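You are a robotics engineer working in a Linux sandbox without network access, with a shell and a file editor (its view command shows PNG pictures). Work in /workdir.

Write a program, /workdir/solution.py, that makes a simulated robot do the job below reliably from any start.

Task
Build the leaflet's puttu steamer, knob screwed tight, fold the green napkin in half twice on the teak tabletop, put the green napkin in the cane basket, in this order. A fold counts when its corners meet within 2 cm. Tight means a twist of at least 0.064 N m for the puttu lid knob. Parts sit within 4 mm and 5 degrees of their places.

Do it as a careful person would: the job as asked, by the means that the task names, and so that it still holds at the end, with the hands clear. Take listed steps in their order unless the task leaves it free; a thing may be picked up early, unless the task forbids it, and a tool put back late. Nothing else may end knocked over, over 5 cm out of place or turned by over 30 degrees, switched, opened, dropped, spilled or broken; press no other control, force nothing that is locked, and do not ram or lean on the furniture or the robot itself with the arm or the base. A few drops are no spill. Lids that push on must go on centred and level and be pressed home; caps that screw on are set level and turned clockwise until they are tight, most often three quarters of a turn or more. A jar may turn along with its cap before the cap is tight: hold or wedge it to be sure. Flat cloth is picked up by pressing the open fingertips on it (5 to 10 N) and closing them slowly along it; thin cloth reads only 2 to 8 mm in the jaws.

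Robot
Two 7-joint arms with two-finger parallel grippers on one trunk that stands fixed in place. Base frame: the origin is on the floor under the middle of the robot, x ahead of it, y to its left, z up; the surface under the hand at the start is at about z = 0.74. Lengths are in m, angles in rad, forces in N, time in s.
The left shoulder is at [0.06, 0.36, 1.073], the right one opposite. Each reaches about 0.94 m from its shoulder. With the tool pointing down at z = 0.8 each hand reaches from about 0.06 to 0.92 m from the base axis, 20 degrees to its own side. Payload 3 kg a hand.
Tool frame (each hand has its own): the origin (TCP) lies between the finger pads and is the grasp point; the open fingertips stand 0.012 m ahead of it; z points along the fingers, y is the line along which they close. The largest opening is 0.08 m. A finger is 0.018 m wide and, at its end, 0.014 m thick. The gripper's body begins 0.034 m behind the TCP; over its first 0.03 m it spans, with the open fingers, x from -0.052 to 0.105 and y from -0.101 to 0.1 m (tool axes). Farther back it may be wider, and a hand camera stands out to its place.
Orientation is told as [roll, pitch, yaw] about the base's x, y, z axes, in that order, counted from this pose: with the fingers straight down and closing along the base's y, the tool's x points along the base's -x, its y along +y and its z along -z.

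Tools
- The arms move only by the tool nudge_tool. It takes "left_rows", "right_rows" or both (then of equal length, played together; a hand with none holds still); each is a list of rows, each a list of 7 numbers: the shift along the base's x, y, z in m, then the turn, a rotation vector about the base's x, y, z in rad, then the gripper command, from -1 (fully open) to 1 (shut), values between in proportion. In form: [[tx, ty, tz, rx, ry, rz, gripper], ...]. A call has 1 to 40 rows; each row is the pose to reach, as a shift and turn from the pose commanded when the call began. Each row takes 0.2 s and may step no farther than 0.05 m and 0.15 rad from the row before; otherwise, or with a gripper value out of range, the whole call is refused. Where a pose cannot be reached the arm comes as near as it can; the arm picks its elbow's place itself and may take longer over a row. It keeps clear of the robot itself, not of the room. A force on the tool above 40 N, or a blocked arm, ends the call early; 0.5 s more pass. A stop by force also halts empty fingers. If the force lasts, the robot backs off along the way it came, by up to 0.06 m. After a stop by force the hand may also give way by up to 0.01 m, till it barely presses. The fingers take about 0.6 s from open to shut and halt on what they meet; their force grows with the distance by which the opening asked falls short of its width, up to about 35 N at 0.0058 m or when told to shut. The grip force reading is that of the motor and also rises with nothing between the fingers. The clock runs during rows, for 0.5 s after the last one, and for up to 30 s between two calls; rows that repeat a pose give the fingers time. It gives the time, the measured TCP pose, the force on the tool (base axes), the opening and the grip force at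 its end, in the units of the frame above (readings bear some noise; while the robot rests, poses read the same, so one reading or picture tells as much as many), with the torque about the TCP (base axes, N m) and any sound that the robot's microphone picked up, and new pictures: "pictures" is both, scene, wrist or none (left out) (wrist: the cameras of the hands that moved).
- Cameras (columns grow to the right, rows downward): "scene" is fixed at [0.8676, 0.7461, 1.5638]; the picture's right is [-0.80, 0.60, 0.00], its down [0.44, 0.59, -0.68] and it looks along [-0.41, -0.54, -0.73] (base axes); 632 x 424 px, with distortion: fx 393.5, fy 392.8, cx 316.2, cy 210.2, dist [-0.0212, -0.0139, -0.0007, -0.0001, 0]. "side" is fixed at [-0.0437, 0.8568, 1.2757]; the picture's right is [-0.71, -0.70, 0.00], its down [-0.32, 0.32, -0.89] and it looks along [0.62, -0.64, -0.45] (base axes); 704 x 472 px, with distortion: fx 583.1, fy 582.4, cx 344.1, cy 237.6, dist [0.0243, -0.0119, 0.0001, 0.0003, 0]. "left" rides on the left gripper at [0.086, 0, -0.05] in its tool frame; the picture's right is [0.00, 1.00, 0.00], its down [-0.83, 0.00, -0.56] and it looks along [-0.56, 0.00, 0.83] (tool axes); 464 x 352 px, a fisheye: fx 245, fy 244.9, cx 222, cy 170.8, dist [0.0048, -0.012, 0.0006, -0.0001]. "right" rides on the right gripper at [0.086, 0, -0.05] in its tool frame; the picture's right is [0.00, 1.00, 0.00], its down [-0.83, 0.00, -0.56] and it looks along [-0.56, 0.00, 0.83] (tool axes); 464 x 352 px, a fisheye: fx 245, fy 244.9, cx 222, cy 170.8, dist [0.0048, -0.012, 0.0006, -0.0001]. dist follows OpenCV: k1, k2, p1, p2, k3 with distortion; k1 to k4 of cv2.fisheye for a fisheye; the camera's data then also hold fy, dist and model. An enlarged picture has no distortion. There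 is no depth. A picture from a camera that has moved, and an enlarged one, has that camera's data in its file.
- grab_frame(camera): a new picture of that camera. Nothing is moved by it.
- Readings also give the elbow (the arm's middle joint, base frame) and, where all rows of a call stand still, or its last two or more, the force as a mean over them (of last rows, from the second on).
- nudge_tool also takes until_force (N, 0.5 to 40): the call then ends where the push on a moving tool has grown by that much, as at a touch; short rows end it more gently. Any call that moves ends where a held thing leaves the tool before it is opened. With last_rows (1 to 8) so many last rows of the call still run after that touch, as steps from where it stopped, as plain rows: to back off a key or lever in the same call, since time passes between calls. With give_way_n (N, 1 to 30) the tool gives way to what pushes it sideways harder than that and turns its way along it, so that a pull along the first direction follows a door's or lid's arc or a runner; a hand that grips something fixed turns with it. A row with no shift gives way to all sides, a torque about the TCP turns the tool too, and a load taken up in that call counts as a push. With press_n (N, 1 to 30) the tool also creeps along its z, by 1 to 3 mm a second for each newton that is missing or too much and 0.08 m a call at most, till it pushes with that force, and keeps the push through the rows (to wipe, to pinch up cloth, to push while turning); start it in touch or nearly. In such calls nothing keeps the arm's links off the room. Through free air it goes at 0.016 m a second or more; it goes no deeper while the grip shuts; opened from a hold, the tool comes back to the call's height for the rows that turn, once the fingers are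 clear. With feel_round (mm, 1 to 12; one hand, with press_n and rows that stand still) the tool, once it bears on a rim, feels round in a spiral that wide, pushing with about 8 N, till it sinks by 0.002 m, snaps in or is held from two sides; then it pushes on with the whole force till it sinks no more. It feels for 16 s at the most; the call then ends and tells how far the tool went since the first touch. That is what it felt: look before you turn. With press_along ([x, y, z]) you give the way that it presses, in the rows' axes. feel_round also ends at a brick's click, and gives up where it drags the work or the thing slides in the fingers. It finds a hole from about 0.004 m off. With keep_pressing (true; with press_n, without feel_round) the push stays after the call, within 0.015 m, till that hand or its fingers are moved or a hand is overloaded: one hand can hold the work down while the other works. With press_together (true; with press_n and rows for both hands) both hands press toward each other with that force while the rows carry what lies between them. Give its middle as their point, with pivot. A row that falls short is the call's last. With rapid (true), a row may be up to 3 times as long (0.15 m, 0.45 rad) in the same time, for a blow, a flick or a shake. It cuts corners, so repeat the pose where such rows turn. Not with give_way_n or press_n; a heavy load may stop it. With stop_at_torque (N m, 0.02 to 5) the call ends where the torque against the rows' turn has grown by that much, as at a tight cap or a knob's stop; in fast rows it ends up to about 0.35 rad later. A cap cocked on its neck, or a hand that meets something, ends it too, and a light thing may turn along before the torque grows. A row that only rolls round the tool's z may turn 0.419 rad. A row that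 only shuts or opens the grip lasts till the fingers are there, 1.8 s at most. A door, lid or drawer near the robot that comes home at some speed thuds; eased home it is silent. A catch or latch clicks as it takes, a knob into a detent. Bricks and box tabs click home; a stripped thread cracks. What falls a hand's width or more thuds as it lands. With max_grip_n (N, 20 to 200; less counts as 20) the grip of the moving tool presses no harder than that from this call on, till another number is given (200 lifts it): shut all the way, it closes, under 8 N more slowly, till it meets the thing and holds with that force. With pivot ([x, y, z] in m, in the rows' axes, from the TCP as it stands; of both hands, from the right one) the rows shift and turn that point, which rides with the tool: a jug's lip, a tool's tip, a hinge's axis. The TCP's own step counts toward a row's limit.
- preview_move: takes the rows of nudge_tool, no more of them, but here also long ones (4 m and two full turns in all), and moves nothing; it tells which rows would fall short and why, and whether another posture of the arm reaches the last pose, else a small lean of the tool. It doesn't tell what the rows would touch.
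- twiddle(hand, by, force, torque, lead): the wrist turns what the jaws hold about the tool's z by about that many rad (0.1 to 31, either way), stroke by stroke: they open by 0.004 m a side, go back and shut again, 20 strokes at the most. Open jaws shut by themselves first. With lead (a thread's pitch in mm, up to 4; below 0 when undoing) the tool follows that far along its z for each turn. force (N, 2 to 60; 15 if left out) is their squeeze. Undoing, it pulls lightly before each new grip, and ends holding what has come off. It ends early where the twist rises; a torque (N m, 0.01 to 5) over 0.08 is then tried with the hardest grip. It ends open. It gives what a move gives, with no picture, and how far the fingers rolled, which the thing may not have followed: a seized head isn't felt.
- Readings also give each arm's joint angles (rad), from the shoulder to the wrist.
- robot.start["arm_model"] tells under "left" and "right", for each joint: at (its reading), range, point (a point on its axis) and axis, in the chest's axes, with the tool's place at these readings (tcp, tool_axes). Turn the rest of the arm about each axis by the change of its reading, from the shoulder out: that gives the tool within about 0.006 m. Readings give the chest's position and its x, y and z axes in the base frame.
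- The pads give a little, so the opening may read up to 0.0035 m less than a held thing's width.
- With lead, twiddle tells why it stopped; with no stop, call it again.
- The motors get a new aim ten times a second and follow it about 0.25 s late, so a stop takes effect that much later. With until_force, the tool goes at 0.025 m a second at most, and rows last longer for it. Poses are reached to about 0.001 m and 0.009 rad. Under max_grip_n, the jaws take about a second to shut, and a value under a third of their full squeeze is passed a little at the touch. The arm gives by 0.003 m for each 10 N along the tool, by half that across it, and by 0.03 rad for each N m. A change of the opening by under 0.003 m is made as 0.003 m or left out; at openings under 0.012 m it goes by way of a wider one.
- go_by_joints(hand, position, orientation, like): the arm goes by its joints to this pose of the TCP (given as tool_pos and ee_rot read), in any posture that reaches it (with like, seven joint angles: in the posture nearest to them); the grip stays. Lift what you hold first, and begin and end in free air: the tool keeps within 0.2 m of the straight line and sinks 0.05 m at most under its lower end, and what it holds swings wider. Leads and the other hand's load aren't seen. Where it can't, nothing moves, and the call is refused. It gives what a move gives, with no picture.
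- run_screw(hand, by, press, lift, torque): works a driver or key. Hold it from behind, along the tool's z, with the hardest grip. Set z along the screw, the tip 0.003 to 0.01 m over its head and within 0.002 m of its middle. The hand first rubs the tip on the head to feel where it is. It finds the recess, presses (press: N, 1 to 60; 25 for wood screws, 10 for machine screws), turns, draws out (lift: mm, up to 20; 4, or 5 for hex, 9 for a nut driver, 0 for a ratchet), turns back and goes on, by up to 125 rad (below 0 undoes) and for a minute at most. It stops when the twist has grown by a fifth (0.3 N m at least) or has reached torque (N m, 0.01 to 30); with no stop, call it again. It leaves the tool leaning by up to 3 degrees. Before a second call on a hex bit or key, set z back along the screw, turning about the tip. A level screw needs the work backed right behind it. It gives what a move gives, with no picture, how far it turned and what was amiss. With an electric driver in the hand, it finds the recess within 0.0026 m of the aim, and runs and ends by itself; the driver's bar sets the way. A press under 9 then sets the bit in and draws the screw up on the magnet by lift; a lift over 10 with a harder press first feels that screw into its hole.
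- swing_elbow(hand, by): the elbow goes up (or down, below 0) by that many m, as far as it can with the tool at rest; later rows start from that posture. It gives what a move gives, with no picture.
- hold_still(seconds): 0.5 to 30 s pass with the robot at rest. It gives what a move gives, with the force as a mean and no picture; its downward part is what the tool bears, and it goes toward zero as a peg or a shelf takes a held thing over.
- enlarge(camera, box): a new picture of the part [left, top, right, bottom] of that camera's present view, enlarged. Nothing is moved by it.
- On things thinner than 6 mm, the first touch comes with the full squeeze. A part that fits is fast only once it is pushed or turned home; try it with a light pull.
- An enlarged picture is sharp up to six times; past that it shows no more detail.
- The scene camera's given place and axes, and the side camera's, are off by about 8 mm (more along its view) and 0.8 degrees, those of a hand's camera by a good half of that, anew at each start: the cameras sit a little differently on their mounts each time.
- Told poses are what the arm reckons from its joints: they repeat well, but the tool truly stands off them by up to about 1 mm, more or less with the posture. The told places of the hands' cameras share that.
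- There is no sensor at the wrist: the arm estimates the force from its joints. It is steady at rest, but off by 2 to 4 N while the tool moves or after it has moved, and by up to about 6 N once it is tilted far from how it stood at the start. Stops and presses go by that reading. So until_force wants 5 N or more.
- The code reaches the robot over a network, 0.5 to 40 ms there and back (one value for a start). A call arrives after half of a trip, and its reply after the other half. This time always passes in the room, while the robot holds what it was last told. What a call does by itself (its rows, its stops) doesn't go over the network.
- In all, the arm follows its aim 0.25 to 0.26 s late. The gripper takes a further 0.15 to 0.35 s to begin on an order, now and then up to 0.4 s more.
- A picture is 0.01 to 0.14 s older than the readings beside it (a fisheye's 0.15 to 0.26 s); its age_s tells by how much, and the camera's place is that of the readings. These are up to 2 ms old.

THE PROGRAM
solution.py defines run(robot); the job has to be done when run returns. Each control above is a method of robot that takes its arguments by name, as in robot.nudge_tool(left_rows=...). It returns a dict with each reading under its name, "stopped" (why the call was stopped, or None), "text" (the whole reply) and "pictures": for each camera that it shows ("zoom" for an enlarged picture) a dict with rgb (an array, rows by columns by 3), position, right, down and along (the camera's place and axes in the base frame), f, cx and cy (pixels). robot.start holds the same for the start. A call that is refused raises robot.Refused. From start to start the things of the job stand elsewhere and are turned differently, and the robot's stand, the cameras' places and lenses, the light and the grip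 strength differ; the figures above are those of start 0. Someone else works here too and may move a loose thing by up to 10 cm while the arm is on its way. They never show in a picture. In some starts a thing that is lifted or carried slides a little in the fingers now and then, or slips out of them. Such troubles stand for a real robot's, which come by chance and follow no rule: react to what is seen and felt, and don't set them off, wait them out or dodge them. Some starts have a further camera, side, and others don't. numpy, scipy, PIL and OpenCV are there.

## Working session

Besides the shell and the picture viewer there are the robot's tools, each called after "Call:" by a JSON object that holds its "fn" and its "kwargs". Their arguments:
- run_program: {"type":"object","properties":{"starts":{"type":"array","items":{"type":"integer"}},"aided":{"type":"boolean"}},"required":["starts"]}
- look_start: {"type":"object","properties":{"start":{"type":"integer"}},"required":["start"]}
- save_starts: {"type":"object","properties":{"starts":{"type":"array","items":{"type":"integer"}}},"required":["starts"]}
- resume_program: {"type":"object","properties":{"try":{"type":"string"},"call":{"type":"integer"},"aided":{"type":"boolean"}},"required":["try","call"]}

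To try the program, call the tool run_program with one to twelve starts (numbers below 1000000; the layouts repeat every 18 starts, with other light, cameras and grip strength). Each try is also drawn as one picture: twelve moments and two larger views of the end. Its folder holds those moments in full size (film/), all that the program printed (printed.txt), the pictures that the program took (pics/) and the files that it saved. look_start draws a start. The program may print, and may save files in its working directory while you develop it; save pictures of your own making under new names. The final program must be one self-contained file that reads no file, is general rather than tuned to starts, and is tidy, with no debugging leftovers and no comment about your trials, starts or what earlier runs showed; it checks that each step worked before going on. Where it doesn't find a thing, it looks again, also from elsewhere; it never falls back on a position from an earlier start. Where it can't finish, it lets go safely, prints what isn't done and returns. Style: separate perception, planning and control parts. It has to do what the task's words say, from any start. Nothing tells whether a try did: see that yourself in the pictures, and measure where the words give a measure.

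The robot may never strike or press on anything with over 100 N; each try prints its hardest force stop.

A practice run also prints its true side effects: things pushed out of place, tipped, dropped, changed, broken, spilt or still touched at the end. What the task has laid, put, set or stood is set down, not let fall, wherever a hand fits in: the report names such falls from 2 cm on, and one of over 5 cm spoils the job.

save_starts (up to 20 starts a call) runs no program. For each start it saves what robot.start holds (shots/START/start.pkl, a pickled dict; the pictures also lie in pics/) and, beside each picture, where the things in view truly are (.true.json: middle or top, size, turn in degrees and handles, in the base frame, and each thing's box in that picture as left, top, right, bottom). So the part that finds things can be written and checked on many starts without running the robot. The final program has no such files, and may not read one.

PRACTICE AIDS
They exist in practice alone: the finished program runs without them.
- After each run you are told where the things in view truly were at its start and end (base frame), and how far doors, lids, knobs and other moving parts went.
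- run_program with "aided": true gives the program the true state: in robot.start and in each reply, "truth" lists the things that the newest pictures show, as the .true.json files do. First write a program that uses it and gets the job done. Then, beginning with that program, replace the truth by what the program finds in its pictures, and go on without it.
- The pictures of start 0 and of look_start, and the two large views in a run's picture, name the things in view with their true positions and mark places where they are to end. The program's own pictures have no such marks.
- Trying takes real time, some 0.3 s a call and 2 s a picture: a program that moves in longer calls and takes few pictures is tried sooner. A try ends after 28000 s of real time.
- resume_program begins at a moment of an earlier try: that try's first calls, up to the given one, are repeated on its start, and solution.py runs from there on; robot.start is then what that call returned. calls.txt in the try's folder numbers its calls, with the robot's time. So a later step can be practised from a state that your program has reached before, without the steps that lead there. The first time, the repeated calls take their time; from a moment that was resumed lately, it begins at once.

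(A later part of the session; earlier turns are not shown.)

View /workdir/tmp/a.png

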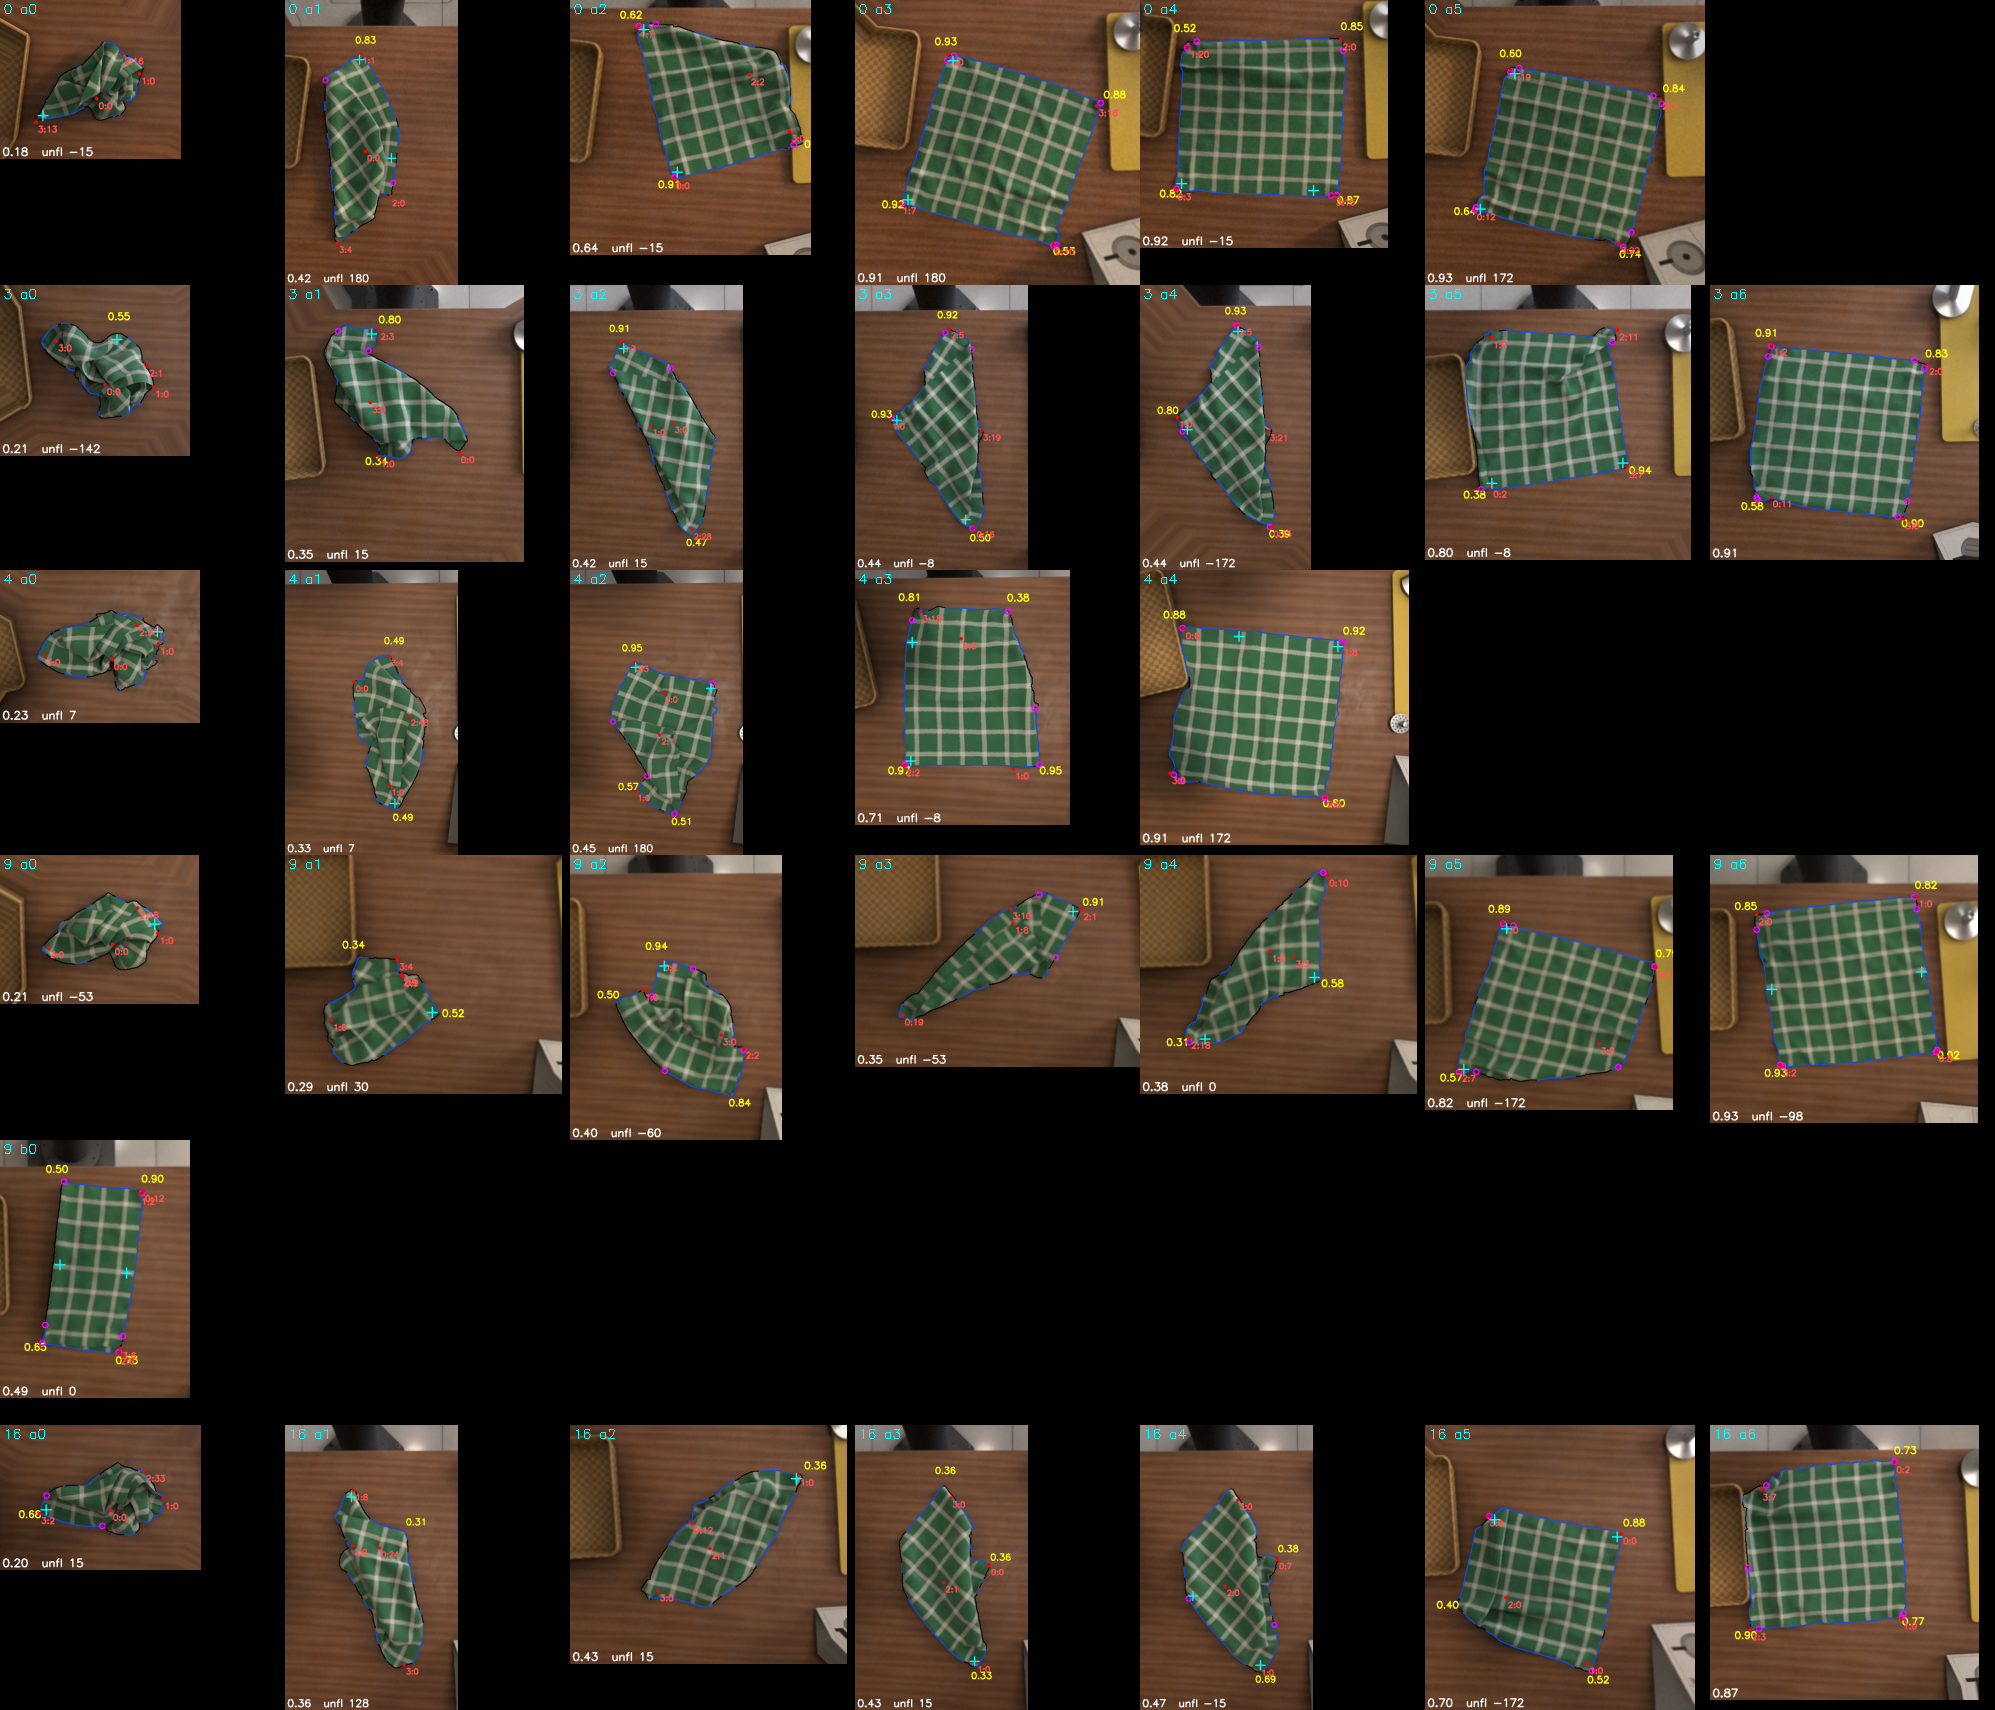

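```bash
cd /workdir && ls && wc -l src/*.py dev/*.py tmp/e_*.py
```

```text
__pycache__
dev
pics
runs
shots
solution.py
src
start0
tmp
   125 src/00_geometry.py
   120 src/10_camera.py
   145 src/20_shapes.py
    88 src/22_fit.py
   192 src/24_room.py
   123 src/30_napkin.py
    57 src/40_kinematics.py
   169 src/42_clearance.py
    23 src/44_grasps.py
   313 src/46_lays.py
   104 src/60_rig.py
    53 src/62_pilot.py
    89 src/66_cloth.py
   102 dev/base.py
    60 dev/dbg.py
    21 dev/lib.py
    13 dev/nap_draw.py
     9 dev/plaid.py
    24 dev/prof.py
    12 dev/seq.py
    13 dev/t_cal.py
    11 dev/t_col.py
    22 dev/t_lay.py
    13 dev/t_lays.py
    14 dev/t_leaf.py
    10 dev/t_nap.py
    17 dev/t_plan.py
    15 dev/t_room.py
    13 dev/tile.py
    65 tmp/e_asm.py
    46 tmp/e_cloth.py
    36 tmp/e_fold.py
  2117 total
```

```bash
cd /workdir && cat src/00_geometry.py src/10_camera.py src/20_shapes.py
```

```text
"""Build the puttu steamer, fold the green napkin twice and lay it in the cane basket.

The file has three parts: perception (pictures to places), planning (places to
hand poses) and control (hand poses to robot calls, each step checked).
"""
import functools
import itertools
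from dataclasses import dataclass, field, replace

import cv2
import numpy as np
from scipy import ndimage, signal
from scipy.spatial import cKDTree
from scipy.spatial.transform import Rotation

HANDS = ("left", "right")
UP = np.array([0.0, 0.0, 1.0])
FINGERS_DOWN = np.diag([-1.0, 1.0, -1.0])
FULL_OPENING = 0.08
FINGERTIP = 0.012


class StepFailed(Exception):
    """A step could not be carried out or did not pass its check."""


def other(hand):
    return "right" if hand == "left" else "left"


def vec(*values):
    return np.array(values, dtype=float)


def norm(v):
    return np.linalg.norm(v, axis=-1)


def unit(v):
    v = np.asarray(v, dtype=float)
    return v / np.maximum(norm(v), 1e-12)[..., None]


def level(v):
    """The horizontal part of a vector."""
    return vec(v[0], v[1], 0.0)


def at_height(p, z):
    return vec(p[0], p[1], z)


def heading(v):
    return float(np.arctan2(v[1], v[0]))


def toward(angle):
    return vec(np.cos(angle), np.sin(angle), 0.0)


def wrap(angle):
    return (angle + np.pi) % (2 * np.pi) - np.pi


def angle_between(a, b):
    return float(np.arccos(np.clip(unit(a) @ unit(b), -1.0, 1.0)))


def frame(origin, angle):
    """The level pose whose x axis has the given heading."""
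    return Pose(origin, turn(UP * angle))


def turn(rotation_vector):
    return Rotation.from_rotvec(rotation_vector).as_matrix()


def turn_vector(matrix):
    return Rotation.from_matrix(matrix).as_rotvec()


def turn_onto(a, b):
    """The smallest rotation that takes direction a to direction b."""
    axis = np.cross(a, b)
    if norm(axis) < 1e-9:
        axis = np.cross(a, vec(0.6, 0.48, 0.64))
    return turn(unit(axis) * angle_between(a, b))


def pointing_down(yaw=0.0, lean=(0.0, 0.0)):
    """Tool axes with the fingers down, turned by yaw; the fingertips swing toward lean (rad)."""
    return turn(vec(lean[1], -lean[0], 0.0)) @ turn(UP * yaw) @ FINGERS_DOWN


@dataclass(frozen=True)
class Pose:
    p: np.ndarray
    R: np.ndarray

    def __matmul__(self, local):
        if isinstance(local, Pose):
            return Pose(self.p + self.R @ local.p, self.R @ local.R)
        return self.p + np.asarray(local) @ self.R.T

    def inverse(self):
        return Pose(-self.R.T @ self.p, self.R.T)

    def shifted(self, shift):
        return Pose(self.p + shift, self.R)

    def raised(self, height):
        return self.shifted(UP * height)

    def nudged(self, change):
        """Shifted by change[:3] and turned about its own origin by change[3:]."""
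        return Pose(self.p + change[:3], turn(change[3:]) @ self.R)

    def blend(self, goal, share):
        return self.nudged(share * np.r_[goal.p - self.p, turn_vector(goal.R @ self.R.T)])

    @property
    def axis(self):
        return self.R[:, 2]


# ---------------------------------------------------------------------------
# Perception: cameras
# ---------------------------------------------------------------------------

BRIGHTNESS, WARMTH, YELLOWNESS = range(3)
TEAK = vec(0.0, 0.76, -0.02)
LEAST_WARMTH = 0.45


@dataclass
class Mount:
    """What is known of a hand camera: its shift and turn off the told place, in its own axes, and its colour cast."""
    error: np.ndarray = field(default_factory=lambda: np.zeros(6))
    cast: np.ndarray = field(default_factory=lambda: np.zeros(3))


class View:
    """One picture with its camera; `tool` is the pose of the hand that carries the camera."""

    def __init__(self, picture, tool, opening, mount):
        self.rgb = picture["rgb"]
        self.size = np.array(self.rgb.shape[1::-1])
        self.focal = vec(picture["f"], picture.get("fy", picture["f"]))
        self.centre = vec(picture["cx"], picture["cy"])
        self.fisheye = picture["dist"] if picture.get("model") == "fisheye" else None
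        axes = np.array([picture["right"], picture["down"], picture["along"]]).T
        self.told = Pose(np.array(picture["position"]), Rotation.from_matrix(axes).as_matrix())
        self.tool, self.opening, self.mount = tool, opening, mount

    def camera(self, error=None):
        error = self.mount.error if error is None else error
        return self.told @ Pose(error[:3], turn(error[3:]))

    def project(self, points, error=None):
        camera = self.camera(error)
        local = (np.asarray(points) - camera.p) @ camera.R
        flat = local[..., :2] / np.maximum(local[..., 2:], 1e-3)
        if self.fisheye is not None:
            radius = norm(flat)[..., None] + 1e-12
            angle = np.arctan(radius)
            flat = flat / radius * angle * np.polyval([*self.fisheye[::-1], 1.0], angle ** 2)
        return self.centre + self.focal * flat

    def pixels_per_metre(self, points):
        return self.focal[0] / norm(points - self.told.p)

    def raw_colours(self):
        red, green, blue = cv2.split(np.log(cv2.GaussianBlur(self.rgb.astype(np.float32), (0, 0), 0.8) + 4))
        return cv2.merge([green, red - blue, 2 * green - red - blue])

    @property
    def colours(self):
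        """Brightness, warmth and yellowness of each pixel, on a logarithmic scale."""
        return self.raw_colours - self.mount.cast.astype(np.float32)

    def hidden(self):
        """A mask of the border and of what the gripper hides."""
        mask = np.pad(np.zeros(self.size[::-1] - 4, np.uint8), 2, constant_values=255)
        hiding = [*hand_boxes(self.opening)[:4] + [[-0.0015], [0.0015]], [(-0.03, -0.102, -0.07), (0.028, 0.102, -0.034)]]
        for box in hiding:
            corners = self.tool @ np.array(list(itertools.product(*np.transpose(box))))
            cv2.fillConvexPoly(mask, cv2.convexHull(self.project(corners).clip(-9999, 9999).astype(np.int32)), 255)
        return mask | (self.rgb.max(axis=2) == 0)

    def sees(self, pixels):
        return sample(self.hidden, pixels) == 0


def sample(image, pixels):
    """The image's values at the pixels, interpolated."""
    flat = np.asarray(pixels, dtype=np.float32).reshape(-1, 2).clip(-9999, 9999)
    padded = np.pad(flat, ((0, 1024 - len(flat) % 1024), (0, 0))).reshape(-1, 1024, 2)
    values = cv2.remap(image, padded, None, cv2.INTER_LINEAR, borderMode=cv2.BORDER_REPLICATE)
    return values.reshape(-1, *image.shape[2:])[:len(flat)].reshape(*pixels.shape[:-1], *image.shape[2:])


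class Plan:
    """A picture laid on a level plane and seen from above; rows run along x, columns along y."""

    def __init__(self, view, low, high, height, step=0.001):
        self.low, self.step, self.height = np.array(low[:2]), step, height
        x, y = np.meshgrid(np.arange(low[0], high[0], step), np.arange(low[1], high[1], step), indexing="ij")
        self.grid = np.dstack([x, y, np.full_like(x, height)])
        pixels = view.project(self.grid)
        self.seen = view.sees(pixels)
        self.brightness, self.warmth, self.yellowness = cv2.split(sample(view.colours, pixels))

    def points(self, cells):
        """The places of cells given as (column, row)."""
        cells = np.reshape(cells, (-1, 2))
        return np.c_[self.low + cells[:, ::-1] * self.step, np.full(len(cells), self.height)]

    def cells(self, points):
        return ((points[..., :2] - self.low) / self.step)[..., ::-1]

    def at(self, image, points):
        return ndimage.map_coordinates(image, np.moveaxis(self.cells(points)[..., ::-1], -1, 0), order=0)

    def morph(self, mask, operation, diameter):
        disc = cv2.getStructuringElement(cv2.MORPH_ELLIPSE, (int(diameter / self.step) | 1,) * 2)
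        return cv2.morphologyEx(mask.astype(np.uint8), operation, disc) > 0

    def outline(self, mask):
        return self.points(max(cv2.findContours(mask.astype(np.uint8), cv2.RETR_EXTERNAL, cv2.CHAIN_APPROX_NONE)[0], key=len))


def largest_patch(mask):
    labels, _ = ndimage.label(mask)
    return ndimage.binary_fill_holes(labels == 1 + np.argmax(np.bincount(labels.ravel(), minlength=2)[1:]))


def bounding_rectangle(points):
    """The pose (x along the longer side, away from the robot) and the sides of the least rectangle round level points."""
    middle, sides, degrees = cv2.minAreaRect((1000 * points[:, :2]).astype(np.float32))
    yaw = np.radians(degrees + 90 * (sides[0] < sides[1]))
    return Pose(at_height(np.array(middle) / 1000, points[0, 2]), turn(UP * wrap(2 * yaw) / 2)), np.sort(sides)[::-1] / 1000


# ---------------------------------------------------------------------------
# Perception: models of the things
# ---------------------------------------------------------------------------

def ring(radius, height, count):
    angles = np.linspace(0, 2 * np.pi, count, endpoint=False)
    return np.c_[radius * np.cos(angles), radius * np.sin(angles), np.full(count, height)]


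def subdivided(line, spacing):
    """Points along a polyline, with the direction of the line at each."""
    pieces = [(a + share * (b - a), unit(b - a)) for a, b in itertools.pairwise(line)
              for count in [int(norm(b - a) / spacing) + 1] for share in (np.arange(count) + 0.5) / count]
    return np.array(pieces).transpose(1, 0, 2)


@dataclass(frozen=True, eq=False)
class Turned:
    """A solid of revolution about z: its profile (radius, height) from the foot up, and its sharp rims."""
    profile: np.ndarray
    rims: np.ndarray

    def surface(self):
        closed = np.r_[[(0, self.profile[0, 1])], self.profile, [(0, self.profile[-1, 1])]]
        outline = np.r_[self.profile, subdivided(closed, 0.008)[0]]
        return np.concatenate([ring(r, z, int(2 * np.pi * r / 0.006) + 6) for r, z in outline])

    def contains(self, points, margin=0.0):
        radii, heights = self.profile.T
        radius = np.interp(points[..., 2], heights + 1e-7 * np.arange(len(heights)), radii)
        return (norm(points[..., :2]) < radius + margin) & (np.abs(points[..., 2] - heights[[0, -1]].mean()) < np.ptp(heights) / 2 + margin)

    def flanks(self):
        return subdivided(self.profile, 0.003)

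    def contour(self, eye):
        """Points and tangents of the rims and of the flanks where they turn away from the eye."""
        rims = np.concatenate([ring(r, z, int(1200 * r) + 10) for r, z in self.rims])
        places, slopes = self.flanks
        cosines = (places[:, 0] + slopes[:, 0] * (eye[2] - places[:, 1]) / np.maximum(slopes[:, 1], 1e-6)) / (norm(eye[:2]) + 1e-9)
        limb = np.abs(cosines) < 0.97
        points, tangents = [rims], [unit(np.cross(UP, rims))]
        for side in (-1, 1):
            angles = heading(eye) + side * np.arccos(cosines[limb])
            for result, (radial, axial) in ((points, places[limb].T), (tangents, slopes[limb].T)):
                result.append(np.c_[radial * np.cos(angles), radial * np.sin(angles), axial])
        return np.concatenate(points), np.concatenate(tangents)


@dataclass(frozen=True, eq=False)
class Part:
    """A part of the steamer. Its frame has the origin in the middle of the foot, z up the axis and x along the handle."""
    name: str
    body: Turned
    side_tilt: float
    handle: Turned = None

    @property
    def height(self):
        return self.body.profile[-1, 1]

    @property
    def radius(self):
        return self.body.profile[:, 0].max()

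    @property
    def solids(self):
        return [(Pose(np.zeros(3), np.eye(3)), self.body)] + [(HANDLE_FRAME, self.handle)] * (self.handle is not None)

    def surface(self):
        return np.concatenate([place @ solid.surface for place, solid in self.solids])

    def contains(self, points, margin=0.0):
        return np.any([solid.contains(place.inverse() @ points, margin) for place, solid in self.solids], axis=0)

    def hides(self, points, eye):
        rays = points[:, None] + unit(eye - points)[:, None] * np.geomspace(0.002, 0.16, 24)[:, None]
        return self.contains(rays, -0.0006).any(axis=1)

    def contour(self, eye):
        pieces = [(place @ points, tangents @ place.R.T) for place, solid in self.solids
                  for points, tangents in [solid.contour(place.inverse() @ eye)]]
        points, tangents = map(np.concatenate, zip(*pieces))
        shown = ~self.hides(points, eye)
        return points[shown], tangents[shown]

    def contrast(self, steps):
        return np.hypot(0.5 * steps[..., BRIGHTNESS], steps[..., WARMTH])


@dataclass(frozen=True, eq=False)
class Slab:
    """A yellowish box on the table, with its origin in the middle of its underside."""
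    name: str
    size: np.ndarray

    @property
    def corners(self):
        return np.array([(1, 1, 2), (-1, 1, 2), (-1, -1, 2), (1, -1, 2), (1, 1, 2)]) * self.size / 2

    def covers(self, points, margin=0.0):
        return (np.abs(points[..., :2]) < self.size[:2] / 2 + margin).all(axis=-1)

    def contour(self, eye):
        """The upper edges of the sides that face away from the eye."""
        points, tangents = subdivided(self.corners, 0.008)
        straight = norm(points[:, None] - self.corners).min(axis=1) > 0.03
        shown = straight & ((np.cross(tangents, UP) * (eye - points)).sum(axis=1) < 0)
        return points[shown], tangents[shown]

    def contrast(self, steps):
        return np.maximum(2 * steps[..., YELLOWNESS] - 2 * np.abs(steps[..., WARMTH]), 0)


def millimetres(*rows):
    return np.array(rows, dtype=float) / 1000


def turned(profile, rims):
    return Turned(millimetres(*profile), millimetres(*rims))


HANDLE_FRAME = Pose(vec(0, 0, 0.048), turn(vec(0, np.pi / 2, 0)))
POT = Part("pot", turned([(48, 0), (56.5, 10), (57.5, 45), (52, 58), (35.5, 78), (35.5, 98)], [(35.3, 98)]), np.radians(90))
NOZZLE = Part("nozzle", turned([(32, 0), (32, 8), (40, 8), (40, 10), (9, 22), (9, 41), (5, 44)], [(40, 10), (4.5, 44)]),
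              np.radians(136))
CUP = Part("cup", turned([(22, 0), (22, 2), (13.8, 8.5), (13.8, 16), (24, 18), (36.5, 34), (43, 62)], [(42.7, 62), (22, 1)]),
           np.radians(68), turned([(7, 45), (7, 92)], [(7, 92)]))
SIEVE = Part("sieve", turned([(21, 0), (21, 3), (4.5, 3), (4.5, 12), (6.5, 12), (6.5, 28)], [(21, 3), (6, 28)]), np.radians(120))
LID = Part("lid", turned([(37.5, 0), (37.5, 6), (45, 6), (45, 9), (36, 14.5), (20, 20.5), (7.2, 22), (7.2, 30), (2.5, 30), (2.5, 40)],
                         [(45, 9), (7.2, 30)]), np.radians(144))
KNOB = Part("knob", turned([(9.5, 0), (11.5, 3), (11.5, 16), (9.5, 19)], [(11.5, 16), (11.5, 3)]), np.radians(90))
PARTS = (POT, NOZZLE, CUP, SIEVE, LID, KNOB)

TABLE = 0.74
BOARD = Slab("board", vec(0.34, 0.26, 0.01))
BASKET = Slab("basket", vec(0.25, 0.25, 0.035))
BASKET_FLOOR = 0.005
LEAFLET_WIDTH, LEAFLET_DEPTH, LEAFLET_HEIGHT = 0.42, 0.193, 0.265
SHELF_SETBACK, SHELF_UNDERSIDE = 0.52, 1.35
```

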